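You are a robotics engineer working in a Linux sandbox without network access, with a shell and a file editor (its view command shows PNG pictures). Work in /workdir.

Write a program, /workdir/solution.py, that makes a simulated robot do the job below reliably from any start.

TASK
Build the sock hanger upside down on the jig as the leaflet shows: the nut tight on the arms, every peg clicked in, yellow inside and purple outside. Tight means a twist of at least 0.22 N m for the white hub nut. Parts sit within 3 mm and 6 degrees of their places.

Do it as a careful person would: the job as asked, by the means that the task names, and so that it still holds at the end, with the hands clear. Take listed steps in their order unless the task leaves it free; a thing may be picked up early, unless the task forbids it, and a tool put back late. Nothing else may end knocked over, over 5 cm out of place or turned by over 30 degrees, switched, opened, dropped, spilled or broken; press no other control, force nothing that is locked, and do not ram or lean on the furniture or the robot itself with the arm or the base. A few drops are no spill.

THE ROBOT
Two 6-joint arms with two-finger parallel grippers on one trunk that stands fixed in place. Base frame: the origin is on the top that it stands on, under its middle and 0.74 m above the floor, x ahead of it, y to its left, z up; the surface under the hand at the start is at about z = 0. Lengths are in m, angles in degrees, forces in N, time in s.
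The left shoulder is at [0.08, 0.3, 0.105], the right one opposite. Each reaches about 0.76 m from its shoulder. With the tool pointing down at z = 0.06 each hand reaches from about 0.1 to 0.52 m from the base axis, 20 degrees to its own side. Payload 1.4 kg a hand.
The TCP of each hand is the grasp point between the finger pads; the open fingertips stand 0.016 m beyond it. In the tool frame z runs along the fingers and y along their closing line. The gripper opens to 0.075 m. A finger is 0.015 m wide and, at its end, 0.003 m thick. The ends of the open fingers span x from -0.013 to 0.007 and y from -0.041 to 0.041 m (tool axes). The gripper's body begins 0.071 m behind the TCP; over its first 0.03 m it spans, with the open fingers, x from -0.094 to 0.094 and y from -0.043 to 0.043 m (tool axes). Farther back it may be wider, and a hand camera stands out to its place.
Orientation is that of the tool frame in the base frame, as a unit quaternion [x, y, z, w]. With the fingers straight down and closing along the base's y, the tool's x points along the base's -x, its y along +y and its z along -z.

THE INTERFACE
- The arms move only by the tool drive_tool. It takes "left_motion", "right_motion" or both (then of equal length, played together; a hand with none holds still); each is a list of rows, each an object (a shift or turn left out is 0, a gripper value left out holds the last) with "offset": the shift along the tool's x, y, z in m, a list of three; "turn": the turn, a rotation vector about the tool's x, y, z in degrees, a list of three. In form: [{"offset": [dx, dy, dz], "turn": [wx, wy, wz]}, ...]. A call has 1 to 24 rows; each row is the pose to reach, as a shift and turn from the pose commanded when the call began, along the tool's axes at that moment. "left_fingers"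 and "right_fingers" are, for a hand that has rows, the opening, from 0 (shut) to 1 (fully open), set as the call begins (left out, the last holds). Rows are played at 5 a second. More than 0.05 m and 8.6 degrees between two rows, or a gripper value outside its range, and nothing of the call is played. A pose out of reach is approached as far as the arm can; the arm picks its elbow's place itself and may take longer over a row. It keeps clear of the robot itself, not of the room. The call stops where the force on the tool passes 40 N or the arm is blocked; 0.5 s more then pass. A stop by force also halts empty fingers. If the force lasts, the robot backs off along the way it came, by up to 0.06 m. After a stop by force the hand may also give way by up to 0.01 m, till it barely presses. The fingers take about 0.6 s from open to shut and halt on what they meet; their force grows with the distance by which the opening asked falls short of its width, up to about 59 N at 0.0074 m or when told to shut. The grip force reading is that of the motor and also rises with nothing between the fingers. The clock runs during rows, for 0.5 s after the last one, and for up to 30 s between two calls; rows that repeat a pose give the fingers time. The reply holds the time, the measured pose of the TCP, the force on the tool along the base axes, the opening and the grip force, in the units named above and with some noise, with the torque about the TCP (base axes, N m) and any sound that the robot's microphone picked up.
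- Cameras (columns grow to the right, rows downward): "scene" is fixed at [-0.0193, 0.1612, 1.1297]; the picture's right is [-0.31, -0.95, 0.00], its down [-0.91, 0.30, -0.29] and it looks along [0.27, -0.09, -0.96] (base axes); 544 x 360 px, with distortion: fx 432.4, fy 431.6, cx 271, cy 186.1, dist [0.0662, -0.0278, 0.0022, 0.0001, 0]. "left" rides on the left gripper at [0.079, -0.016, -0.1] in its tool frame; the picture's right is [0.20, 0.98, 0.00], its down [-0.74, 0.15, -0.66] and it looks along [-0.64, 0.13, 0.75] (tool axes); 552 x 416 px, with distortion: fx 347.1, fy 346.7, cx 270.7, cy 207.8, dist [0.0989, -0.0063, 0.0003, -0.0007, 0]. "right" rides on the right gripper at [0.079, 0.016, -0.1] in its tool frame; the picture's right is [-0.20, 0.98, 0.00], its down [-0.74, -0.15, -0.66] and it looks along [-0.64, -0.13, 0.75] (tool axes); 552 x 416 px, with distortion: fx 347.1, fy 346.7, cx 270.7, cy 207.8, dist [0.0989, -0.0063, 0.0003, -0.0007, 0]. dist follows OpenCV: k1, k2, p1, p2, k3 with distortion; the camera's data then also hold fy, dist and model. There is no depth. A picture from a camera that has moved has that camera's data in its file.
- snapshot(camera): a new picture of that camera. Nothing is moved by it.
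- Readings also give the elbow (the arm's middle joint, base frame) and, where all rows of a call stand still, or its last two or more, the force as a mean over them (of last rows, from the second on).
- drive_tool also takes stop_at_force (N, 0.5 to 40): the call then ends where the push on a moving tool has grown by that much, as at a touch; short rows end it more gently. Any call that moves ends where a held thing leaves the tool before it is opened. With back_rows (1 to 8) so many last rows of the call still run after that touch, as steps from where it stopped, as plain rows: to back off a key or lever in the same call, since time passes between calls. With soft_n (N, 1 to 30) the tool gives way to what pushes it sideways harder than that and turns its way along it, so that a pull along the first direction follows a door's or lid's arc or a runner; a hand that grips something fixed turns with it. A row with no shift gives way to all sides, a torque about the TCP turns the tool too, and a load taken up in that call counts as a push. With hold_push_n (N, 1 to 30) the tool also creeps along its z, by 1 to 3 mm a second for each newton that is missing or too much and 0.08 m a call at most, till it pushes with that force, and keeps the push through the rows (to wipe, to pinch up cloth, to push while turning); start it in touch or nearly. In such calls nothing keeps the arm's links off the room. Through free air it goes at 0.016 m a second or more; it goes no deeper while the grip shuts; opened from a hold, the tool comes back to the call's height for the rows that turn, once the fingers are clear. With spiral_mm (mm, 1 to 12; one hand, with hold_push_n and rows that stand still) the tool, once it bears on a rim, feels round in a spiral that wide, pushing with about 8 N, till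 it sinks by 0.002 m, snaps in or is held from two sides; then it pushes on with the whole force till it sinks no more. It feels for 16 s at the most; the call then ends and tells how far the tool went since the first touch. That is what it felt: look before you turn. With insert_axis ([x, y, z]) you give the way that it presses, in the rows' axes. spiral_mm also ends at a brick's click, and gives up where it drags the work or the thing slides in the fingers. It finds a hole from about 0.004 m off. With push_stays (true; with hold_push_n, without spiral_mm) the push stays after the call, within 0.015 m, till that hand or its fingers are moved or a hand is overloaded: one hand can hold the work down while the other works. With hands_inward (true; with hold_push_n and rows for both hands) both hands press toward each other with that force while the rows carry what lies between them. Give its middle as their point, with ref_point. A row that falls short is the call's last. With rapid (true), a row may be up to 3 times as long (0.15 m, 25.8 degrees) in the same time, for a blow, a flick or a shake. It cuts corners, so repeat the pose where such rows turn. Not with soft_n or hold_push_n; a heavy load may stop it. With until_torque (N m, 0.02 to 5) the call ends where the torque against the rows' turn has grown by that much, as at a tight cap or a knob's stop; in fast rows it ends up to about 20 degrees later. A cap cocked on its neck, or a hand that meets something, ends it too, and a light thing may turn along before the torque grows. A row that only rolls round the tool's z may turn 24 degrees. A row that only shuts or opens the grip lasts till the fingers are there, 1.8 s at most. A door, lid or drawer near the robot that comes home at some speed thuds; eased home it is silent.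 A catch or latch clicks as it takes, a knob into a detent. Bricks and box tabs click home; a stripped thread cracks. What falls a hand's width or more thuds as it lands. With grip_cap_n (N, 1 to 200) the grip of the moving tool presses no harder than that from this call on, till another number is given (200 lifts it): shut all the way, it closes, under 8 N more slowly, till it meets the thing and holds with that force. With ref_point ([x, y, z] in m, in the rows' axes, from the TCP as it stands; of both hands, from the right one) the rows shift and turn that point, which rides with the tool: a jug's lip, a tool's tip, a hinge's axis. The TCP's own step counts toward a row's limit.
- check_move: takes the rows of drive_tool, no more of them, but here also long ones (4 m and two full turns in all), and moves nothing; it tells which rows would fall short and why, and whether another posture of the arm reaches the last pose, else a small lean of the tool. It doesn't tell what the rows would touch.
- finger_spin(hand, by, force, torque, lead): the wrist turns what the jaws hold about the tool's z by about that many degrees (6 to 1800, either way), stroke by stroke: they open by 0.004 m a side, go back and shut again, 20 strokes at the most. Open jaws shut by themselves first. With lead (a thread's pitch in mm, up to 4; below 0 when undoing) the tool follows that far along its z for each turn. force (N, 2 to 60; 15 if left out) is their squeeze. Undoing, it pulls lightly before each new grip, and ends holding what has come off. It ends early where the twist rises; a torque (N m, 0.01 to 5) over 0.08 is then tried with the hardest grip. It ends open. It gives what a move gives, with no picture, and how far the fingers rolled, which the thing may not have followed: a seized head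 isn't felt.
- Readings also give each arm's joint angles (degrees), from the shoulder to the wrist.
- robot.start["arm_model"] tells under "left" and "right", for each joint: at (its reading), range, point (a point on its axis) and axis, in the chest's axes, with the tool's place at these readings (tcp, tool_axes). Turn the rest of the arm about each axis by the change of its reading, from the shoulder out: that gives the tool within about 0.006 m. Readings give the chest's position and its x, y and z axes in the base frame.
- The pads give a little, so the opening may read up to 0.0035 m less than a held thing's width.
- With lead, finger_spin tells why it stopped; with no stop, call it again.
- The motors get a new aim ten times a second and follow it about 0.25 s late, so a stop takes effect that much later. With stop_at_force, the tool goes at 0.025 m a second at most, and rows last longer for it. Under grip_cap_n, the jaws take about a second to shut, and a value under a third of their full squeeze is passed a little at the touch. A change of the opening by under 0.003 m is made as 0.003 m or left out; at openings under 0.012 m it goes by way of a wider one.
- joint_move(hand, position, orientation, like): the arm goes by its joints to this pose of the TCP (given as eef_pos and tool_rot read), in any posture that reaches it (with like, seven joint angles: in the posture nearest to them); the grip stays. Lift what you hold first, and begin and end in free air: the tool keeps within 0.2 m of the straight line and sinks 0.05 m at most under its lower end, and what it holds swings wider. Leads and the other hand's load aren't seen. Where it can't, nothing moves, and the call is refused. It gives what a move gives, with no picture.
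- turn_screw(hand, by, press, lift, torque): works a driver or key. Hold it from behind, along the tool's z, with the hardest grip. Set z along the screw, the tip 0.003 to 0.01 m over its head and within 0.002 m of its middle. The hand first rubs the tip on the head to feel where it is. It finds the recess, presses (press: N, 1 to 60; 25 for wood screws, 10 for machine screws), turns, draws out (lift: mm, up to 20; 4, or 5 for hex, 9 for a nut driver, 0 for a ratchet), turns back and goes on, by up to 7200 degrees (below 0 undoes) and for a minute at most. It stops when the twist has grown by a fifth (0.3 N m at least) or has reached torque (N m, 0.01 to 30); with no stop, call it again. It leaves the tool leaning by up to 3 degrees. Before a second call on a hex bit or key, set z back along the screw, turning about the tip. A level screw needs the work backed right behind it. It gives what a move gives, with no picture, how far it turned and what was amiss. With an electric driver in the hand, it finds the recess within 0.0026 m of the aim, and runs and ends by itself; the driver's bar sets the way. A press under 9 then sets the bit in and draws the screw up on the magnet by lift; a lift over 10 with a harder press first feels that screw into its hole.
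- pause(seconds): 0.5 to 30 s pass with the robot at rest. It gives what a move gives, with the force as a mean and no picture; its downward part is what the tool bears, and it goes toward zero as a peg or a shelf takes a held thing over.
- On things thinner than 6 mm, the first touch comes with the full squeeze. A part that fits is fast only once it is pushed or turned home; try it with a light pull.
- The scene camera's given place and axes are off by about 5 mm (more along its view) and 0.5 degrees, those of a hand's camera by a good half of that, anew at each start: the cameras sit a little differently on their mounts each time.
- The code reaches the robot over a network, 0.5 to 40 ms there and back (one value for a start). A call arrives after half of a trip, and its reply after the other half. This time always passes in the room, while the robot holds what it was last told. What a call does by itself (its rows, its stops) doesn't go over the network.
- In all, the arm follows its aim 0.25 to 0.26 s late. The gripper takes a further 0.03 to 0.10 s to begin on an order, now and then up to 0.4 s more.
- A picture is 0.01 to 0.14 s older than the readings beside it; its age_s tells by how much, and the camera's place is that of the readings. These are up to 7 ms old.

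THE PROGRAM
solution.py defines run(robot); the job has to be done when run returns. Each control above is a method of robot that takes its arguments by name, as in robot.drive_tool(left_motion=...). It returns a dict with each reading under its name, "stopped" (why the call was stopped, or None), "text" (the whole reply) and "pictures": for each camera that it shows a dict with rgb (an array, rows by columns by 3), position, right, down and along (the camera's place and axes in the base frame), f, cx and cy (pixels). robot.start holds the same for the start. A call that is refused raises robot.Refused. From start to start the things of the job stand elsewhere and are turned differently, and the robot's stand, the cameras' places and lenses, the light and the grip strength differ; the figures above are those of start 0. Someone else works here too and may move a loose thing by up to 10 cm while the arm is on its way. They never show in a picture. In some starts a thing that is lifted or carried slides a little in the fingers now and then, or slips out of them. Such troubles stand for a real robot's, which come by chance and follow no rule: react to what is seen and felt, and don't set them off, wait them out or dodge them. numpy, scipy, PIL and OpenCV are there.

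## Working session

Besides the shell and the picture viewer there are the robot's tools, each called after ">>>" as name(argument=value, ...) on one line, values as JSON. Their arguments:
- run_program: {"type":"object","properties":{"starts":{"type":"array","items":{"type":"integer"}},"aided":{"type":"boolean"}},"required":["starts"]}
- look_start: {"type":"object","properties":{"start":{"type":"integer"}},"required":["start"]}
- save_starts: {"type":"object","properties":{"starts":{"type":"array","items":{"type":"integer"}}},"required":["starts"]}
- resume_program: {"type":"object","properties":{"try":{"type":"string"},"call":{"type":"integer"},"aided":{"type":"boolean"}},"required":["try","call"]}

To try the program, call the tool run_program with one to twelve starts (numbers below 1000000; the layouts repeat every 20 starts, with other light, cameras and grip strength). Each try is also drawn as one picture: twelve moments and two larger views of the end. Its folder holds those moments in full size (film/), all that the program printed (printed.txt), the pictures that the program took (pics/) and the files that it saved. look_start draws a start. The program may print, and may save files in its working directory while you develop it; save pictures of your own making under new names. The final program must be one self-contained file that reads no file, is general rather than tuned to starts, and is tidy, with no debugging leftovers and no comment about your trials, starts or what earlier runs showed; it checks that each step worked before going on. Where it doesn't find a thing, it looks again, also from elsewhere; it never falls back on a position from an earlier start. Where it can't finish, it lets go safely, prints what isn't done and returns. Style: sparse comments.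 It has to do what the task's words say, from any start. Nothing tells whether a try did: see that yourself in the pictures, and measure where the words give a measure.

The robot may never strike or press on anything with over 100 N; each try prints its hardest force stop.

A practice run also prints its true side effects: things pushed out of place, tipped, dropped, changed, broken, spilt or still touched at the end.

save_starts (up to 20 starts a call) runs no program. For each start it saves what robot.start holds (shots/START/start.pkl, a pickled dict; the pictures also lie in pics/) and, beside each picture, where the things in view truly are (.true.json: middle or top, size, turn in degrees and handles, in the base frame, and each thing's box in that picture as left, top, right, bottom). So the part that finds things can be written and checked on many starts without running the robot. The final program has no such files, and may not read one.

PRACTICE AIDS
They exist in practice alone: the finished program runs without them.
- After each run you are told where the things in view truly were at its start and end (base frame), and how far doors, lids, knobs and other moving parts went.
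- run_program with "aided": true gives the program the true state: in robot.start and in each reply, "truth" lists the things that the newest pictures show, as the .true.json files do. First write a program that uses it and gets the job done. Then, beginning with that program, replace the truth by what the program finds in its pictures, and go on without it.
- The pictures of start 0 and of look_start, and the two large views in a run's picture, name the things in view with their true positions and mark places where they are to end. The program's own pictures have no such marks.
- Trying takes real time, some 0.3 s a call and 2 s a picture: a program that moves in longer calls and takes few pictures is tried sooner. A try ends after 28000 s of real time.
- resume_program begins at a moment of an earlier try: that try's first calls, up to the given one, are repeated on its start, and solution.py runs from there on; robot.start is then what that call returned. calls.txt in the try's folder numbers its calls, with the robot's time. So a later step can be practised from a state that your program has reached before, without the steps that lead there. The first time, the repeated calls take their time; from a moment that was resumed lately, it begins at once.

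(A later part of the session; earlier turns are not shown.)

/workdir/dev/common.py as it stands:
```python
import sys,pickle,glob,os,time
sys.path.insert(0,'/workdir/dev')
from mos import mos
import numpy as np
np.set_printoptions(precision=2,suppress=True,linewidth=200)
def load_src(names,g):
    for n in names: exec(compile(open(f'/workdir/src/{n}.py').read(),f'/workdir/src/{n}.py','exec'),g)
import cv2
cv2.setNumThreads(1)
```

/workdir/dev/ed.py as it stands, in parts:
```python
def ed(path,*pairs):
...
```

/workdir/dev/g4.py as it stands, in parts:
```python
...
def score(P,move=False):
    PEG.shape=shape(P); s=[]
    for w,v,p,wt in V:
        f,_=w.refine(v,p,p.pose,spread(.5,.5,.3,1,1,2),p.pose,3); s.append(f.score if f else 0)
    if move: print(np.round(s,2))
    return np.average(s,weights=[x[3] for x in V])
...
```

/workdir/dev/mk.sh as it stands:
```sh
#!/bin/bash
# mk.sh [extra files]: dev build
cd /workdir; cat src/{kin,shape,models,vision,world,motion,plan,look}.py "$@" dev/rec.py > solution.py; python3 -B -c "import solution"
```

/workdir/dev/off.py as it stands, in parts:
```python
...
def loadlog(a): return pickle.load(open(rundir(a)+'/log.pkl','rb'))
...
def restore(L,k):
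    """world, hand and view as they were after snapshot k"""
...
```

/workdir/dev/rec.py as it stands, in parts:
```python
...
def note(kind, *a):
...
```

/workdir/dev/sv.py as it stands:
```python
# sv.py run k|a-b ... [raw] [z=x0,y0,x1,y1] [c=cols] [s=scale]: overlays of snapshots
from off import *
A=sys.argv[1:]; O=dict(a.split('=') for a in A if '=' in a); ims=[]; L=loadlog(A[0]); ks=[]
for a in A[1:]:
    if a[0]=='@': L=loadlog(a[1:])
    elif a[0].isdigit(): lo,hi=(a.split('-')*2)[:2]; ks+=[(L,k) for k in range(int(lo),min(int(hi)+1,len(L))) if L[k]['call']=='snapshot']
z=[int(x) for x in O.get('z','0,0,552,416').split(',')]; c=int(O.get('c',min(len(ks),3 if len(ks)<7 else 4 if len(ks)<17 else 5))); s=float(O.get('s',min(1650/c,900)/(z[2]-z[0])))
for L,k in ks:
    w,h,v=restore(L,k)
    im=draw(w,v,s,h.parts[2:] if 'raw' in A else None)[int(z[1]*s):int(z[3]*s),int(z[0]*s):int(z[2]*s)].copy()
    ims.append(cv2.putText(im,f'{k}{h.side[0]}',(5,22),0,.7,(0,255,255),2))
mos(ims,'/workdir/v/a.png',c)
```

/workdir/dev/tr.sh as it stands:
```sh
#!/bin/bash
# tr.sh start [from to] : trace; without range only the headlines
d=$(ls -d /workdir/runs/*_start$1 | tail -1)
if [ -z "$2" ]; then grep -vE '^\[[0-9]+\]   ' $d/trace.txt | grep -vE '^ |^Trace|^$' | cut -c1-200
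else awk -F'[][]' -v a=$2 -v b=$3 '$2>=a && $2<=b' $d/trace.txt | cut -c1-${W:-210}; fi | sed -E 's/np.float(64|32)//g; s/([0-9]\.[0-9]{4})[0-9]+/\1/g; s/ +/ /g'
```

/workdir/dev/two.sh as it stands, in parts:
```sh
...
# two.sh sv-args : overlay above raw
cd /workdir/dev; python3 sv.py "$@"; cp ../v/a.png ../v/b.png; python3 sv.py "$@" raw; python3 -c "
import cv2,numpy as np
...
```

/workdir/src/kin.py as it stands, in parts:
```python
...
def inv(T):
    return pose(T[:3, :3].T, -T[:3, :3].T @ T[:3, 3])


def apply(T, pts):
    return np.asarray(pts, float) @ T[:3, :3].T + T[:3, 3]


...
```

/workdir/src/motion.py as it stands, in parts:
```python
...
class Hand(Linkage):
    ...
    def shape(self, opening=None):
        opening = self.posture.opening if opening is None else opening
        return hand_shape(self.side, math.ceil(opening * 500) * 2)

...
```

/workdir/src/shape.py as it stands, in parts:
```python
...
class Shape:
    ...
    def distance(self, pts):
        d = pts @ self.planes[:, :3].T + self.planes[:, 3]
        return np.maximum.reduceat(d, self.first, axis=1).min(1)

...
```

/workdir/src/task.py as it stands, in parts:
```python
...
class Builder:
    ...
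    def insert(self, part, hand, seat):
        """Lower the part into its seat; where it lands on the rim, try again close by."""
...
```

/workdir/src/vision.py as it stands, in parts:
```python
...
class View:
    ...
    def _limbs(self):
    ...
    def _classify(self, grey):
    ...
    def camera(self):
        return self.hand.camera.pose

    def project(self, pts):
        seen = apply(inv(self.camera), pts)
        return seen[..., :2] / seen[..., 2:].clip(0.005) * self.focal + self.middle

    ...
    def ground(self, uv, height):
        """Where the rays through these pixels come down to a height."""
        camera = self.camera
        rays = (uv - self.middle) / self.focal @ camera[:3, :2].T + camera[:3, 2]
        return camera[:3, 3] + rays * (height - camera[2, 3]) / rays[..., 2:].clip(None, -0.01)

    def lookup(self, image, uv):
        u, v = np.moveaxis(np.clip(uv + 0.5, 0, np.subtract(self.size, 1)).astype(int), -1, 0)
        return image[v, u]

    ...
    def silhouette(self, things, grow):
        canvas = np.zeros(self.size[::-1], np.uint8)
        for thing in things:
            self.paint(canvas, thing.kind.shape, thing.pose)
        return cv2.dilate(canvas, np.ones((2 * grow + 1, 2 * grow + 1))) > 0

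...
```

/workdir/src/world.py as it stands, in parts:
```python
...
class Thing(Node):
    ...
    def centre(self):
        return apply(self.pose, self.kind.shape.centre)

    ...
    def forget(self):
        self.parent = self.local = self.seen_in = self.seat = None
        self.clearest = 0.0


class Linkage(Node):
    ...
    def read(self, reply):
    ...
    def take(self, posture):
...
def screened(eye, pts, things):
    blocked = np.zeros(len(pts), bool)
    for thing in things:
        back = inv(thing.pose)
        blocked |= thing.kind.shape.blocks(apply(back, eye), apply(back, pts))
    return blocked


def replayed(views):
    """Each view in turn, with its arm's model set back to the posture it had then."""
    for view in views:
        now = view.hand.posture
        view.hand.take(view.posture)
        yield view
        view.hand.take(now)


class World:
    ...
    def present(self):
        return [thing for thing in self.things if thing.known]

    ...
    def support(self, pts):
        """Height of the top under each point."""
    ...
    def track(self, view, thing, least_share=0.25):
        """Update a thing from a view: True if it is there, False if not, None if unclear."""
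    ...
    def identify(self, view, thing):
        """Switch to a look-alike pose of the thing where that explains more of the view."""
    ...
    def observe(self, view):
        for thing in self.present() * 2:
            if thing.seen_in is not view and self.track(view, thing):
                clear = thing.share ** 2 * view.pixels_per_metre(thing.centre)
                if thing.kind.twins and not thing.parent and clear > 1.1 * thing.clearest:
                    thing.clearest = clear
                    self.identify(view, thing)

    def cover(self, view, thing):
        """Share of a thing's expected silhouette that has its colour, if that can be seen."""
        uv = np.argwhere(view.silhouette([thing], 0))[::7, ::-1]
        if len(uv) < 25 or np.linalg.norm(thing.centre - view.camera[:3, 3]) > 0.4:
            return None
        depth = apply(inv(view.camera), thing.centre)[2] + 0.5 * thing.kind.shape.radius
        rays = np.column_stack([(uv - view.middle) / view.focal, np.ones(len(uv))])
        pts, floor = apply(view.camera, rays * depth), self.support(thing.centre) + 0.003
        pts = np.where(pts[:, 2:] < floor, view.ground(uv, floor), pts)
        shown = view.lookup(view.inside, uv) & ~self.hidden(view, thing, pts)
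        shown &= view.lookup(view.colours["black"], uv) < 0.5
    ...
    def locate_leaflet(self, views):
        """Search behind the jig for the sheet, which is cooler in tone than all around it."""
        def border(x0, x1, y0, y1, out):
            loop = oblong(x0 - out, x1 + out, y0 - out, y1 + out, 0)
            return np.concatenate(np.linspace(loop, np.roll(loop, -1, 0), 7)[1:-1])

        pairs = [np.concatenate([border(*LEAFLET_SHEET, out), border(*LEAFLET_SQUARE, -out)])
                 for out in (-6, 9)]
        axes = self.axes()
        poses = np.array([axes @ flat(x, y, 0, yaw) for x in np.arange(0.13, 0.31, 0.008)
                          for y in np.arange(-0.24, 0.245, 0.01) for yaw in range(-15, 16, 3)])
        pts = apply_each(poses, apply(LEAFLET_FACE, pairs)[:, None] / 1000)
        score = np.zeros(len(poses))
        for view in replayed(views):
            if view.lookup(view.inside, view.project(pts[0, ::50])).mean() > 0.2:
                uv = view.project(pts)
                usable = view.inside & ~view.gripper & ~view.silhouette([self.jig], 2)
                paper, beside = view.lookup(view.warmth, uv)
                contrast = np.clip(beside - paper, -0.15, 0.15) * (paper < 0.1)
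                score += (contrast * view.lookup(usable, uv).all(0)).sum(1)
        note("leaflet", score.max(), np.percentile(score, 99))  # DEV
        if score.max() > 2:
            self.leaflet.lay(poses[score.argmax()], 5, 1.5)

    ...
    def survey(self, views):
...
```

```bash
cd /workdir && cat src/vision.py
```

```text
# ---------------------------------------------------------------- pictures

Edges = namedtuple("Edges", "points tangents lands contour rim share")
Fit = namedtuple("Fit", "pose step cov score count")


def ramp(values, zero, one):
    return np.clip((values - zero) / (one - zero), 0, 1)


class View:
    """An undistorted picture of a hand camera, with a soft mask for each colour."""

    def __init__(self, picture, hand):
        self.hand, self.posture = hand, hand.posture
        self.focal = np.array([picture["f"], picture.get("fy", picture["f"])])
        self.middle = np.array([picture["cx"], picture["cy"]])
        self.size = picture["rgb"].shape[1::-1]
        K = np.column_stack([np.eye(3, 2) * self.focal, (*self.middle, 1)])
        dist = np.array(picture.get("dist", np.zeros(5)), float)
        source = cv2.initUndistortRectifyMap(K, dist, None, K, self.size, cv2.CV_32FC2)[0]
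        self.inside = ((source > 3) & (source < np.subtract(self.size, 4))).all(2)
        rgb = cv2.remap(np.float32(picture["rgb"]), source, None, cv2.INTER_CUBIC,
                        borderMode=cv2.BORDER_REPLICATE)
        self.image = cv2.GaussianBlur(rgb, (0, 0), 0.7).clip(1)
        self.gripper = self.silhouette(hand.parts, 5)
        grey = np.median(self.image[self.gripper], axis=0)
        self.gripper |= self._limbs()
        self.colours = self._classify(grey)

    def _limbs(self):
        canvas = np.zeros(self.size[::-1], np.uint8)
        for hand in (self.hand, self.hand.other):
            for centre, radius in zip(hand.links(hand.posture.joints)[1], LINK_RADII):
                if apply(inv(self.camera), centre)[2] > 0.05:
                    cv2.circle(canvas, self.project(centre).astype(int).tolist(),
                               int(radius * self.pixels_per_metre(centre)), 1, -1)
        return canvas > 0

    def _classify(self, grey):
        rgb = self.image / grey
        hue, saturation, value = cv2.split(cv2.cvtColor(rgb, cv2.COLOR_RGB2HSV))
        self.warmth = (rgb[..., 0] - rgb[..., 2]) / value

        def tinted(centre, width, pale, full):
            return (ramp(abs(hue - centre), width + 4, width) * ramp(saturation, pale, full)
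                    * ramp(value, 0.6, 0.9))

        around = cv2.morphologyEx(value * (self.warmth > 0.2), cv2.MORPH_CLOSE, np.ones((45, 45)))
        colours = {"teal": tinted(175, 32, 0.15, 0.3), "purple": tinted(272, 32, 0.25, 0.4),
                   "yellow": np.maximum(tinted(51, 13, 0.55, 0.7), tinted(52, 8, 0.36, 0.46)),
                   "white": ramp(self.warmth, 0.2, 0.1) * ramp(saturation, 0.33, 0.25)
                   * ramp(value, 1.3, 1.7) * ~self.gripper,
                   "black": ramp(value, 1.9, 1.4) * ramp(saturation, 0.35, 0.22),
                   "slot": ramp(value / around.clip(0.1), 0.8, 0.65) * ~self.gripper
                   * (self.warmth > 0.15)}
        load = self.hand.load
        if load and load.colour != "white":
            between = self.silhouette([load], 12) & ~self.silhouette(self.hand.parts, 0)
            shade = 0.6 * ramp(value, 1.1, 0.9) * between
            colours[load.colour] = np.maximum(colours[load.colour], shade)
        colours["pegs"] = np.maximum(colours["yellow"], colours["purple"])
        return {name: np.float32(mask) for name, mask in colours.items()}

    @property
    def camera(self):
        return self.hand.camera.pose

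    def project(self, pts):
        seen = apply(inv(self.camera), pts)
        return seen[..., :2] / seen[..., 2:].clip(0.005) * self.focal + self.middle

    def pixels_per_metre(self, point):
        return self.focal[0] / max(apply(inv(self.camera), point)[2], 0.05)

    def ground(self, uv, height):
        """Where the rays through these pixels come down to a height."""
        camera = self.camera
        rays = (uv - self.middle) / self.focal @ camera[:3, :2].T + camera[:3, 2]
        return camera[:3, 3] + rays * (height - camera[2, 3]) / rays[..., 2:].clip(None, -0.01)

    def lookup(self, image, uv):
        u, v = np.moveaxis(np.clip(uv + 0.5, 0, np.subtract(self.size, 1)).astype(int), -1, 0)
        return image[v, u]

    def paint(self, canvas, shape, T, corner=(0, 0), scale=1.0):
        uv = (self.project(apply(T, shape.corners)) - corner) * scale
        for part in np.split(np.int32(uv.clip(-4000, 4000) * 8), shape.splits):
            cv2.fillConvexPoly(canvas, cv2.convexHull(part), 1, shift=3)
        return canvas

    def silhouette(self, things, grow):
        canvas = np.zeros(self.size[::-1], np.uint8)
        for thing in things:
            self.paint(canvas, thing.kind.shape, thing.pose)
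        return cv2.dilate(canvas, np.ones((2 * grow + 1, 2 * grow + 1))) > 0

    def on_wood(self, blob):
        """How much of a blob's surroundings has the warm tone of the table."""
        around = (cv2.dilate(np.uint8(blob), np.ones((9, 9))) > 0) & ~blob & ~self.gripper
        return ramp((self.inside & (self.warmth > 0.2))[around].sum() / (around.sum() + 1), 0.2, 0.6)

    def repeats(self, earlier, part):
        """Whether a held part shows just where it did in an earlier view."""
        region, ridges = self.silhouette([part], 2) & ~self.silhouette(self.hand.parts, 1), []
        for view in (self, earlier):
            slope = np.linalg.norm(cv2.Sobel(np.log(view.image + 10), -1, 0, 1), axis=2) ** 0.5
            ridges.append((slope - cv2.blur(slope, (1, 7)))[region])
        return np.dot(*ridges) > 0.25 * np.linalg.norm(ridges, axis=1).prod()

    def _peaks(self, uv, normals, reach, colour, outer):
        """Places and strengths of the picture's edges along each normal."""
        steps = np.arange(-math.ceil(reach) - 2, math.ceil(reach) + 2.1, 0.5)
        grid = np.float32(uv[:, None] + normals[:, None] * steps[:, None])
        along = np.float32(normals[:, None, ::-1] * (1.2, -1.2))
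        profile = sum(cv2.remap(self.image, grid + k * along, None, cv2.INTER_CUBIC,
                                borderMode=cv2.BORDER_REPLICATE) for k in (-1, 0, 1)) / 3
        slope = np.linalg.norm(profile[:, 4:-2] - profile[:, 2:-4], axis=2)
        before, here, after = slope[:, :-2], slope[:, 1:-1], slope[:, 2:]
        strength = ramp(here, 2.0, 8.0) * (here > before) * (here >= after)
        strength *= 0.6 + 0.4 * here / (here.max(1, keepdims=True) + 1e-6)
        if colour:
            mask = cv2.remap(self.colours[colour], grid, None, cv2.INTER_LINEAR)
            strength *= mask[:, :-8] * (1 - 0.5 * mask[:, 8:] * outer[:, None])
        bend = np.minimum(before - 2 * here + after, -1e-6)
        return steps[4:-4] + np.clip(0.25 * (before - after) / bend, -0.3, 0.3), strength

    def fit(self, edges, colour, prior, cov, start, reach):
        """The pose near the prior that lays the model's edges on the picture's."""
        shift = inv(prior) @ start
        step = np.r_[shift[:3, 3], rotvec(shift[:3, :3]), 0.0]
        stiffness = np.eye(7) / 0.3 ** 2  # the seventh unknown is the bloom of bright outlines
        stiffness[:6, :6] = np.linalg.inv(cov)
        back = inv(self.camera)
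        for width in np.geomspace(max(reach, 2.0), 1.5, 2 + int(2.5 * math.log(max(reach / 2, 1)))):
            T = nudged(prior, step[:6])
            uv, ahead, inward = self.project(apply(T, [
                edges.points, edges.points + edges.tangents, edges.points + 1e-4 * edges.lands]))
            normals = (ahead - uv)[:, ::-1] * (1, -1)
            normals *= np.where((normals * (inward - uv)).sum(1) > 0, -1, 1)[:, None]
            normals /= np.linalg.norm(normals, axis=1, keepdims=True) + 1e-9
            seen = apply(back @ T, edges.points)
            depth = seen[:, 2:].clip(0.005)
            rate = np.column_stack([normals, -(normals * seen[:, :2] / depth).sum(1)])
            rate = rate * self.focal[0] / depth @ (back @ prior)[:3, :3]
            lever = edges.points @ rotation(step[3:6]).T
            J = np.column_stack([rate, np.cross(lever, rate), edges.contour])
            places, strength = self._peaks(uv, normals, 1.3 * width, colour,
                                           edges.contour & ~edges.rim)
            places += (J @ step)[:, None]
            for _ in range(3):
                match = strength * np.exp(-((places - (J @ step)[:, None]) / width) ** 2)
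                best = np.arange(len(J)), match.argmax(1)
                weighted = J.T * match[best] * min(1, 80 / len(J)) / (0.4 * width) ** 2
                firmness = weighted @ J + stiffness
                step = np.linalg.solve(firmness, weighted @ places[best])
        return Fit(nudged(prior, step[:6]), step[:6], np.linalg.inv(firmness)[:6, :6],
                   match[best].mean(), len(J))


class Patch:
    """The part of a colour mask around a point, on which silhouettes are tried out."""

    def __init__(self, view, mask, centre, radius, reach, hidden):
        self.view = view
        size = radius * view.pixels_per_metre(centre)
        self.scale = min(1.0, 40 / size)
        self.reach = math.ceil(reach * self.scale)
        half = math.ceil(1.5 * size * self.scale) + self.reach
        steps = np.arange(-half, half + 1) / self.scale
        uv = view.project(centre) + np.stack(np.meshgrid(steps, steps), -1)
        self.corner = uv[self.reach, self.reach]
        spots = view.ground(uv[1::3, 1::3], centre[2])
        clear = np.float32(~hidden(spots.reshape(-1, 3))).reshape(spots.shape[:2])
        inside, colour = view.lookup(view.inside, uv), view.lookup(mask, uv)
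        self.clear = np.maximum(cv2.resize(clear, uv.shape[:2]), colour) * inside
        self.votes = (2 * colour - 1) * self.clear

    def match(self, marks, T):
        """Best shift of the marks: explained area, pose, share in sight and share in colour."""
        canvas = np.zeros(np.subtract(self.votes.shape, 2 * self.reach), np.float32)
        self.view.paint(canvas, marks, T, self.corner, self.scale)
        steps = np.linspace(-1, 1, 2 * self.reach + 1) ** 2
        area = canvas.sum() + 1e-6
        gains = cv2.matchTemplate(self.votes, canvas, cv2.TM_CCORR)
        x, y = cv2.minMaxLoc(gains - 0.03 * area * (steps + steps[:, None]))[3]
        clear = (self.clear[y:y + len(canvas), x:x + len(canvas)] * canvas).sum() + 1e-6
        centre = apply(T, marks.centre)
        uv = self.view.project(centre) + (np.array([x, y]) - self.reach) / self.scale
        moved = shifted(T, self.view.ground(uv, centre[2]) - centre)
        return gains[y, x] / self.scale ** 2, moved, clear / area, (1 + gains[y, x] / clear) / 2
```

```bash
cd /workdir && cat dev/ed.py && cat > /tmp/e.py <<'E'
import sys; sys.path.insert(0,'/workdir/dev')
def sub(f,*pairs):
    p=f'/workdir/src/{f}.py'; s=open(p).read()
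    for a,b in zip(pairs[::2],pairs[1::2]):
        assert s.count(a)==1,(f,a,s.count(a)); s=s.replace(a,b)
    open(p,'w').write(s)
sub('vision','''        grey = np.median(self.image[self.gripper], axis=0)
        self.gripper |= self._limbs()
        self.colours = self._classify(grey)
''','''        self.grey = np.median(self.image[self.gripper], axis=0)
        self.gripper |= self._limbs()
        red, green, blue = cv2.split(self.image / self.grey)
        self.warmth = (red - blue) / np.maximum.reduce([red, green, blue])
''','''    def _classify(self, grey):
        rgb = self.image / grey
        hue, saturation, value = cv2.split(cv2.cvtColor(rgb, cv2.COLOR_RGB2HSV))
        self.warmth = (rgb[..., 0] - rgb[..., 2]) / value
''','''    @functools.cached_property
    def colours(self):
        hue, saturation, value = cv2.split(cv2.cvtColor(self.image / self.grey, cv2.COLOR_RGB2HSV))
''')
sub('world','''        yield view
        view.hand.take(now)
''','''        yield view
        view.hand.take(now)
        vars(view).pop("colours", None)  # the masks are too large to keep for many views
''','''                uv = view.project(pts)
                usable = view.inside & ~view.gripper & ~view.silhouette([self.jig], 2)
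                paper, beside = view.lookup(view.warmth, uv)
                contrast = np.clip(beside - paper, -0.15, 0.15) * (paper < 0.1)
                score += (contrast * view.lookup(usable, uv).all(0)).sum(1)
''','''                usable = view.inside & ~view.gripper & ~view.silhouette([self.jig], 2)
                for some in np.array_split(np.arange(len(poses)), 20):
                    uv = view.project(pts[:, some])
                    paper, beside = view.lookup(view.warmth, uv)
                    contrast = np.clip(beside - paper, -0.15, 0.15) * (paper < 0.1)
                    score[some] += (contrast * view.lookup(usable, uv).all(0)).sum(1)
''')
E
grep -q "def colours" src/vision.py || python3 /tmp/e.py; cd dev; python3 mem.py
```

```text
def ed(path,*pairs):
    path='/workdir/src/'+path+'.py' if '/' not in path else path
    s=open(path).read()
    for a,b in zip(pairs[::2],pairs[1::2]):
        if isinstance(a,tuple):
            assert s.count(a[0])==1,(s.count(a[0]),a[0]); i=s.index(a[0]); j=s.index(a[1],i+1) if a[1] else len(s); s=s[:i]+b+s[j:]
        else:
            assert s.count(a)==1,(s.count(a),a); s=s.replace(a,b)
    open(path,'w').write(s)
import 133 104 0.8
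views 224 224 1.4
digest 229 229 12.7
tray 230 230 13.1
leaflet 276 231 13.9
digest 276 232 36.3
```

```bash
cd /workdir && W=190 dev/tr.sh 32 244 268; echo; W=190 dev/tr.sh 36 953 966
```

```text
[244] look arm 91 s42 r5 x4|arm 95 s100 r3 x1|arm 97 s60 r3 x2|arm 98 s59 r3 x1|arm 98 s85 r3 x0 +0pegs
[245] l 437.4 tcp [435.41 491.3 95.28] lag [ 0.15 0.36 -0.65] F [-2.16, -1.49, -0.82] M [0.03, -0.03, -0.01] w 0.0282 0 
[246] l 442.8 tcp [454.02 493.45 50.45] lag [ 0.79 -0.18 -2.07] F [-1.7, -0.9, -1.0] M [-0.04, -0.03, 0.04] w 0.0282 0 
[248] look arm 89 s92 r5 x3|arm 0 s81 r3 x0|arm 0 s81 r3 x0|arm 94 s78 r3 x1|arm 0 s81 r3 x0|arm 0 s81 r3 x0 +0pegs
[249] l 447 tcp [454.9 492.99 36.08] lag [-0.04 0.29 0.29] F [-0.8, -0.3, 0.4] M [0.01, 0.0, 0.01] w 0.0282 0.1 settle [-0.07 0.27 0.3 ]
[250] look arm 81 s73 r3 x15|arm 0 s85 r3 x0|arm 0 s85 r3 x0|arm 87 s69 r3 x20|arm 0 s85 r3 x0|arm 0 s85 r3 x0 +0pegs
[251] l 449.1 tcp [455.21 493.36 19.01] lag [-1.38 0.87 -2.48] F [0.1, 0.1, 1.0] M [-0.05, 0.0, 0.01] w 0.0282 0.1 
[252] l 452.2 tcp [454.59 492.96 19.01] lag [ 0.39 0.3 -0.66] F [-1.6, -0.5, -0.2] M [-0.02, 0.0, 0.0] w 0.0282 0 settle [ 0.38 0.3 -0.61]
[253] l 453.4 tcp [454.93 493.1 19.04] lag [ 0.09 0.1 -0.66] F [0.84, 0.3, 0.27] M [-0.02, 0.02, 0.01] w 0.0184 0 
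[254] l 455.1 tcp [454.62 492.99 18.64] lag [ 0.39 0.2 -0.26] F [0.91, 0.6, 0.15] M [-0.04, -0.01, 0.04] w 0 36.8 
[254] gripped arm 0 0.014 ((0.0004), 0.1343)
[255] l 456.4 tcp [454.64 493.04 18.64] lag [ 0.39 0.1 -0.26] F [-0.41, -0.22, -0.24] M [-0.02, 0.05, 0.03] w 0.0279 0 
[256] l 458.3 tcp [454.81 493.17 47.71] lag [ 0.4 -0.48 2.96] F [1.2, 1.0, -0.2] M [0.03, 0.02, -0.04] w 0.0279 0 
[256] SETBACK the grip on the arm failed ['install', 'pick']
[256] search arm [0.19 0.3 0.01]
[257] l 459.6 tcp [454.49 493.06 48.22] lag [ 0.7 -0.38 2.56] F [1.78, 0.56, 0.34] M [0.02, -0.01, -0.02] w 0.0041 0.1 
[258] l 465.1 tcp [188.65 367.58 72.01] lag [-0.1 -0.93 0.89] F [1.8, 2.9, -1.1] M [0.06, -0.01, -0.09] w 0.0041 0.1 
[259] l 466.2 tcp [186.88 361.16 72.91] lag [ 0.03 -1.05 1.34] F [0.3, -0.4, 0.3] M [0.02, -0.04, -0.05] w 0.0041 0.1 
[261] look +0pegs
[261] search arm [0.43 0.46 0.01]
[262] l 473.1 tcp [366.39 494.03 63.2 ] lag [ 3.08 -0.27 3.37] F [-0.2, -2.0, -1.9] M [0.03, 0.05, 0.06] w 0.0041 0 
[263] l 474.2 tcp [366.58 493.65 63.2 ] lag [2.88 0.13 3.37] F [-0.19, 0.09, -0.65] M [-0.01, 0.01, 0.02] w 0.0041 0 
[265] gone arm 0.2065
[265] found arm [0.4 0.45 0.01]
[265] look jig 92 s38 r4 x26|arm 74 s70 r4 x34|arm 17 s100 r5 x5|arm 70 s78 r5 x17|arm 75 s70 r5 x7|arm 17 s100 r3 x0|arm 85 s100 r60 x0 +0pegs
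[265] search arm [0.16 0.34 0.01]
[266] l 481 tcp [167.11 386.27 87.65] lag [-0.48 0.74 0.19] F [0.6, 0.5, -0.7] M [-0.01, -0.06, -0.01] w 0.0041 0 
[268] look +0pegs
[268] PICK arm [0.4 0.45 0.01] left cost 2.259 w 0.014 at [40. 0. 12.4] lean 0 0 to [0.4 0.27 0.07] tilt 0 0 True cpu 93

[953] l 1714 tcp [376.76 -39.39 173.59] lag [ 1.54 -0.75 -2.04] F [-3.0, 4.9, -3.4] M [-0.06, 0.01, -0.05] w 0.029 0.1 
[954] l 1716 tcp [359.81 -89.18 85.66] lag [-1.04 -2.09 -3.16] F [-3.9, 6.0, -1.7] M [-0.06, -0.04, -0.01] w 0.029 0.1 
[956] look arm 80 s36 r4 x3|blo 99 s55 r5 x1|pur 54 s54 r3 x3|pur 57 s94 r4 x4 +2pegs
[957] l 1720 tcp [362.54 -91.62 69.35] lag [0.27 0.18 1.75] F [0.2, 0.5, -0.4] M [0.0, -0.02, -0.03] w 0.029 0 settle [0.44 0.33 1.78]
[958] look blo 99 s53 r5 x0|pur 48 s49 r3 x2|pur 60 s97 r4 x1|pur 56 s67 r4 x1 +0pegs
[959] l 1722 tcp [368.49 -91.08 54.26] lag [ 1.14 0.64 -2.27] F [0.3, -0.7, 0.2] M [0.02, 0.0, 0.05] w 0.029 0.1 
[960] l 1725 tcp [368.31 -90.7 48.92] lag [ 0.96 -0.56 5.28] F [-0.1, -1.0, -0.2] M [0.0, 0.02, 0.01] w 0.029 0.1 settle [ 0.9 -0.63 5.32]
[961] l 1726 tcp [368.31 -90.71 49.01] lag [ 0.96 -0.56 5.18] F [0.57, -0.89, -0.42] M [0.02, 0.0, -0.02] w 0.029 0 
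[962] l 1728 tcp [357.26 -91.24 76.42] lag [ 0.29 -0.37 2.97] F [-0.7, 1.0, -1.2] M [-0.02, 0.01, -0.01] w 0.029 0.1 
[962] SETBACK the fingers did not get round the purple peg ['install', 'pick']
[962] PICK purple peg [ 0.37 -0.09 0.04] left cost 3.925 w 0.0155 at [ 0. 0. 34.] lean 20 21 to [0.39 0.27 0.09] tilt 0 1 True cpu 131
[963] l 1729 tcp [358.75 -92.29 82.41] lag [-0.01 0.95 -0.04] F [-0.1, -1.4, 0.9] M [-0.04, 0.04, 0.0] w 0.029 0 
[965] look arm 74 s26 r3 x2|blo 98 s54 r5 x1|pur 52 s59 r3 x0|pur 57 s94 r4 x4 +1pegs
[966] l 1734 tcp [363.39 -91.49 70.84] lag [-0.82 -0.01 0.36] F [5.0, -9.0, 2.3] M [0.07, 0.01, 0.08] w 0.029 0.2 settle [-0.86 0.01 0.37]
```

```bash
cd /workdir/dev && python3 sv.py 027:32 244 248 250 && cat > /tmp/c.py <<'E'
from off import *
L=loadlog('027:32')
for k in (248,250):
    w,h,v=restore(L,k); a=min((a for a in w.arms if a.known),key=lambda a:np.linalg.norm(a.centre-(.448,.496,0))); print(k,a.centre,w.cover(v,a),w.track(v,a))
    uv=np.argwhere(v.silhouette([a],0))[::7,::-1]; print(len(uv),(v.lookup(v.colours['black'],uv)<.5).mean(),v.lookup(v.gripper,uv).mean(), v.lookup(v.inside, v.project(apply(a.pose, a.kind.shape.probes))).mean())
E
PYTHONPATH=. python3 /tmp/c.py
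```

```text
Traceback (most recent call last):
  File "/tmp/c.py", line 1, in <module>
    from off import *
  File "/workdir/dev/off.py", line 2, in <module>
    from common import *
  File "/workdir/dev/common.py", line 3, in <module>
    from mos import mos
  File "/workdir/dev/mos.py", line 1, in <module>
    import sys,cv2,numpy as np,os
ModuleNotFoundError: No module named 'cv2'
```

View /workdir/v/a.png

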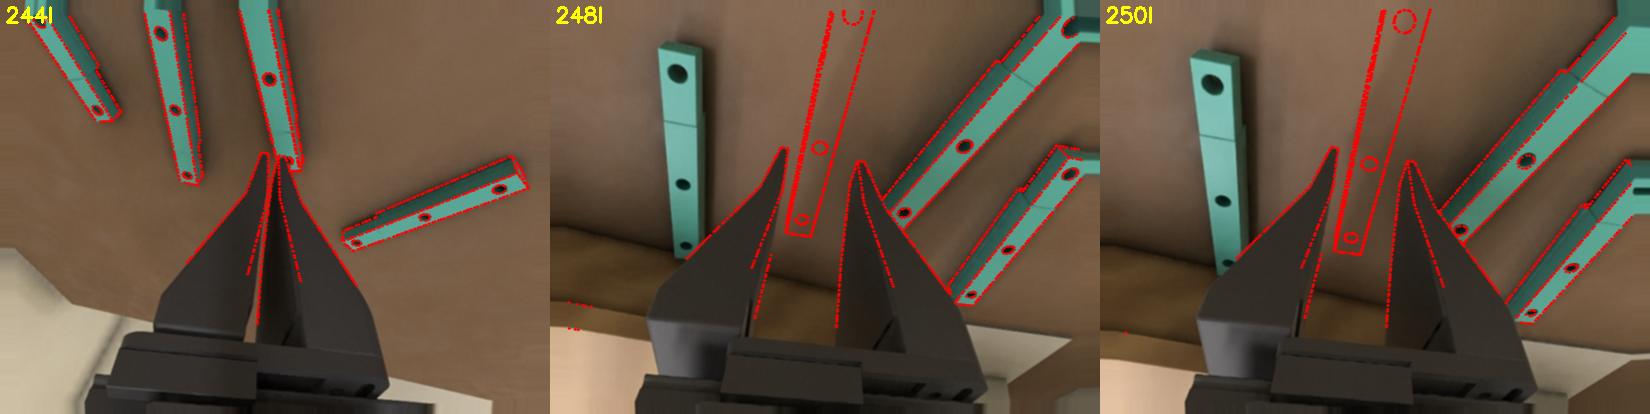

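```bash
cd /workdir/dev && cp /tmp/c.py c_.py && python3 c_.py; cd ..; cat src/models.py
```

```text
248 [0.45 0.49 0.01] None False
1241 1.0 0.0 0.8523809523809524
250 [0.45 0.49 0.01] None False
1448 1.0 0.0 0.8714285714285714


# ------------------------------------------------------------------ models

JIG_TOP, TRAY_TOP, BLOCK_TOP = 70.0, 16.0, 64.0
PIN_RADIUS, ARM_HEIGHT, STEM = 24.0, 15.0, 9.5
PEG_HOLES = {"yellow": 56.0, "purple": 102.0}
TRAY_HOLES = [(x, y, TRAY_TOP) for x in (-75, -25, 25, 75) for y in (-48, 0, 48)]
LEAFLET_FACE = pose(np.column_stack([(0, -1, 0), (0.5, 0, 0.866), (-0.866, 0, 0.5)]), (0, 0, 2))
LEAFLET_SHEET, LEAFLET_SQUARE = (-210, 210, 0, 297), (107, 197, 22, 106)

PEG_SOLIDS = [lathe([(6.2, 0), (6.2, 4)]), mirrored([(8.6, 8.2), (6.3, 42.5), (3.6, 52.3)], 11.8),
              lathe([(1.8, -STEM), (2.8, -8), (2.6, 8.2)], n=12)]
FINGER_RINGS = np.array([oblong(-6, 6.2, 0, 2.8, 15.9), oblong(-26.2, 6.5, 0, 7.4, -11),
                         oblong(-75.6, 6.3, 6, 24, -50.5), oblong(-95, 6, 7, 28, -62)])
FINGER_SOLIDS = [FINGER_RINGS[k:k + 2] for k in range(3)]


def hub_solids():
    solids = [lathe([(42, 0), (42, 4)], n=48), lathe([(7.7, 4), (7.7, 38.5), (5.8, 40.7)]),
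              slab(46, 11.8, -9.4, 0)]
    wedge = np.array([[(28.1, -7.2, z), (38.8, -13.4, z), (38.8, 13.4, z), (28.1, 7.2, z)]
                      for z in (4, 11.1)])
    pin = lathe([(2.8, 4), (2.8, 12), (1.8, 13)], PIN_RADIUS, n=12)
    for k in range(6):
        solids += [wedge @ about(UP, 60 * k + 30).T, pin @ about(UP, 60 * k).T]
    bends = np.radians(np.arange(0, 271, 30))
    hook = [(0, 0, -9)] + [(16 * math.sin(a), 0, 16 * math.cos(a) - 39) for a in bends]
    return solids + [rod(a, b, 2.7) for a, b in zip(hook, hook[1:])]


class Kind:
    """A sort of thing: its shape, the coloured marks it is found by and the ways it rests."""

    def __init__(self, name, shape, error, score, marks=None, rests=((0, 0),), period=360,
                 twins=(), play=(0, 0, 0, 0, 0, 0), fitted_above=-1.0, odd_rests=()):
        self.score = score
        self.name, self.shape, self.marks, self.period = name, shape, marks or shape, period
        self.twins, self.play, self.fitted_above = twins, spread(*play), fitted_above
        self.steady = [self.resting(*rest) for rest in rests]
        self.rests = self.steady + [self.resting(*rest) for rest in odd_rests]
        turn = math.degrees(error / 1000 / shape.radius)
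        A = adjoint(pose(None, shape.centre))
        self.noise = A @ spread(error, error, error, turn, turn, turn) @ A.T

    def resting(self, tilt, roll):
        R = about((1, 0, 0), tilt) @ about(UP, roll)
        x, y, _ = R @ self.shape.centre
        return pose(R, (-x, -y, -(self.shape.corners @ R[2]).min() if tilt else 0.0))


def spread(x, y, z, tilt_x, tilt_y, yaw):
    """Covariance of a pose from deviations in mm and degrees."""
    return np.diag(np.r_[np.array([x, y, z]) / 1000, np.radians([tilt_x, tilt_y, yaw])] ** 2)


def slotted(name, solids, length, width, top, error):
    slot = slab(length, width, top - 0.1, top)
    return Kind(name, Shape(solids, [(slot[1], UP)], 1.2), error, 0.78, Shape([slot]),
                period=180, fitted_above=0.05)


JIG = slotted("jig", [slab(290, 270, 58, JIG_TOP), box(100, 120, -125, 125, 0, 58),
                      box(-120, -100, -125, 125, 0, 58)], 47.2, 13.1, JIG_TOP, 0.3)
BLOCK = slotted("block", [slab(90, 60, 0, BLOCK_TOP)], 52, 16, BLOCK_TOP, 0.5)
TRAY = Kind("tray", Shape([slab(190, 132, 0, TRAY_TOP)], step=1.2), 0.5, 0.8,
            Shape([PEG_SOLIDS[1] + hole for hole in TRAY_HOLES], step=5), period=180,
            fitted_above=0.0155)
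LEAFLET = Kind("leaflet", Shape([apply(LEAFLET_FACE, box(*LEAFLET_SHEET, -2, 0)),
                                 box(4, 150, -210, 210, 0, 1)],
                                [(apply(LEAFLET_FACE, oblong(*LEAFLET_SQUARE, 0)),
                                  LEAFLET_FACE[:3, 2])], 1.5), 3.0, 0.55, fitted_above=0.0015)
HUB = Kind("hub", Shape(hub_solids()), 0.15, 0.55, play=(0.7, 0.7, 0.7, 2.5, 2.5, 10),
           rests=[(55, 10), (55, 170)] + [(139.5, roll) for roll in range(30, 360, 60)],
           odd_rests=[(0, 0)],
           twins=[flat(0, 0, 0, yaw) for yaw in range(60, 360, 60)])
ARM = Kind("arm", Shape([box(-8.5, 22, -7, 7, 4, ARM_HEIGHT), box(22, 114, -7, 7, 0, ARM_HEIGHT)],
                        [(ring(x, 0, ARM_HEIGHT, 3.4), UP) for x in (0, *PEG_HOLES.values())]
                        + [(ring(x, 0, 0 if x else 4, 3.4), -UP) for x in (0, *PEG_HOLES.values())]),
           0.1, 0.68, rests=[(0, 0), (90, 0), (-90, 0), (180, 0)],
           twins=[spun(spun(np.eye(4), (1, 0, 0), roll, (0, 0, 0.0075)), UP, yaw, (0.05275, 0, 0))
                  for roll in (0, 90, 180, 270) for yaw in (0, 180)][1:])
NUT = Kind("nut", Shape([lathe([(27, 0), (27, 3.7)], n=40), lathe([(17.2, 3.7), (17.2, 22)], n=32)],
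                        [(ring(0, 0, 22, 8.3, 24), UP), (ring(0, 0, 0, 8.3, 24), -UP)]),
           0.15, 0.58, rests=[(0, 0), (118, 0), (180, 0)])
PEG = Kind("peg", Shape(PEG_SOLIDS), 0.25, 0.5, rests=[(90, 0), (94, 90)], odd_rests=[(0, 0)],
           play=(0.3, 0.3, 0, 1, 1, 3))
FINGERS = [Kind("finger", Shape([solid * (1, s, 1) for solid in FINGER_SOLIDS]), 0.3, 0.5,
                fitted_above=-0.045) for s in (1, -1)]
RAIL = Kind("rail", Shape([box(-95, 7, -50, 50, -85, -59)], step=5), 1.0, 1.0)
```

```bash
cd /workdir/dev && cat >> c_.py <<'E'
    view,thing,self=v,a,w
    depth = apply(inv(view.camera), thing.centre)[2] + 0.5 * thing.kind.shape.radius
    rays = np.column_stack([(uv - view.middle) / view.focal, np.ones(len(uv))])
    pts, floor = apply(view.camera, rays * depth), self.support(thing.centre) + 0.003
    pts = np.where(pts[:, 2:] < floor, view.ground(uv, floor), pts)
    print(depth,floor,[(str(t),round(screened(view.camera[:3,3],pts,[t]).mean(),2)) for t in h.parts+w.present() if screened(view.camera[:3,3],pts,[t]).any()], view.lookup(view.inside, uv).mean())
E
python3 c_.py; grep -n "def blocks" -A22 ../src/shape.py
```

```text
248 [0.45 0.49 0.01] None False
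1241 1.0 0.0 0.8523809523809524
0.19310230326876254 0.003 [('arm', np.float64(0.95)), ('arm', np.float64(0.95))] 0.9484286865431104
250 [0.45 0.49 0.01] None False
1448 1.0 0.0 0.8714285714285714
0.18183169267031896 0.003 [('arm', np.float64(0.94)), ('arm', np.float64(0.94))] 0.9509668508287292
110:    def blocks(self, eye, pts):
111-        """Whether a solid lies between the eye and each point."""
112-        rays = pts - eye + 1e-12
113-        low, high = (self.low - eye) / rays, (self.high - eye) / rays
114-        hit = np.minimum(low, high).max(1).clip(0) < np.maximum(low, high).min(1).clip(None, 1)
115-        if hit.any():
116-            start = (self.planes[:, :3] @ eye + self.planes[:, 3] + 4e-5).astype(np.float32)
117-            rate = (rays[hit] @ self.planes[:, :3].T + 1e-12).astype(np.float32)
118-            t = -start / rate
119-            enter = np.maximum.reduceat(np.where(rate < 0, t, 0), self.first, axis=1)
120-            leave = np.minimum.reduceat(np.where(rate > 0, t, 9), self.first, axis=1)
121-            end = 1 - 0.0006 / np.linalg.norm(rays[hit], axis=1, keepdims=True)
122-            hit[hit] = (np.maximum(enter, 0) < np.minimum(leave, end)).any(1)
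123-        return hit
124-
125-    def outline(self, eye):
126-        """Edge samples that face the eye, which are silhouette, and the way onto their face."""
127-        look = eye - self.points
128-        front1, front2 = ((look * n).sum(1) > 0 for n in self.normals)
129-        contour = np.where(self.rim, front1, front1 != front2)
130-        index = np.flatnonzero(contour | (self.sharp & front1 & front2))
131-        land = np.where(front1[index, None], self.lands[0][index], self.lands[1][index])
132-        return index, contour[index], land
```

```bash
cd /workdir && grep -n "def distance" -A8 src/shape.py && cat > dev/e_.py <<'E'
from ed import ed
ed('world','''                    self.identify(view, thing)

    def cover''','''                    self.identify(view, thing)
                if thing.loose and self._doubled(thing):
                    note("doubled", thing)  # DEV
                    thing.forget()

    def _doubled(self, thing):
        """Whether a thing has been mistaken for another of its kind."""
        others = [t for t in self.present() if t.kind is thing.kind and t is not thing]
        return any(t.kind.shape.distance(apply(inv(t.pose), [thing.centre]))[0] < 0.0005
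                   for t in others)

    def cover''','''            if thing.seen_in is not view and self.track(view, thing):''','''            if thing.known and thing.seen_in is not view and self.track(view, thing):''')
E
cd dev; grep -q _doubled ../src/world.py || python3 e_.py; cat > c_.py <<'E'
from mem import *
for a in ('027:32','027:39'):
    w,H,views=survey_of(a); NOTES.clear(); w.survey(views)
    print(a,[n for n in NOTES if n[0]=='doubled'],[np.round(t.centre[:2],3).tolist() if t.known else None for t in (*w.arms,w.hub,w.nut,w.block)])
E
python3 c_.py; cd ..; dev/mk.sh src/task.py
```

```text
102:    def distance(self, pts):
103-        d = pts @ self.planes[:, :3].T + self.planes[:, 3]
104-        return np.maximum.reduceat(d, self.first, axis=1).min(1)
105-
106-    def clearance(self, pts, cap):
107-        near = ((pts > self.low - cap) & (pts < self.high + cap)).all(1)
108-        return min(cap, self.distance(pts[near]).min()) if near.any() else cap
109-
110-    def blocks(self, eye, pts):
027:32 [('doubled', <off.Thing object at 0x7fdd131cac50>), ('doubled', <off.Thing object at 0x7fdd1ab49400>)] [None, [0.186, 0.289], [0.583, 0.472], [0.454, 0.497], [0.353, 0.586], [0.517, 0.52], [0.166, 0.214], [0.518, -0.15], [0.498, 0.002]]
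027:39 [] [None, [0.308, 0.172], [0.292, 0.414], [0.212, 0.269], [0.574, 0.338], [0.458, 0.274], None, None, None]
```

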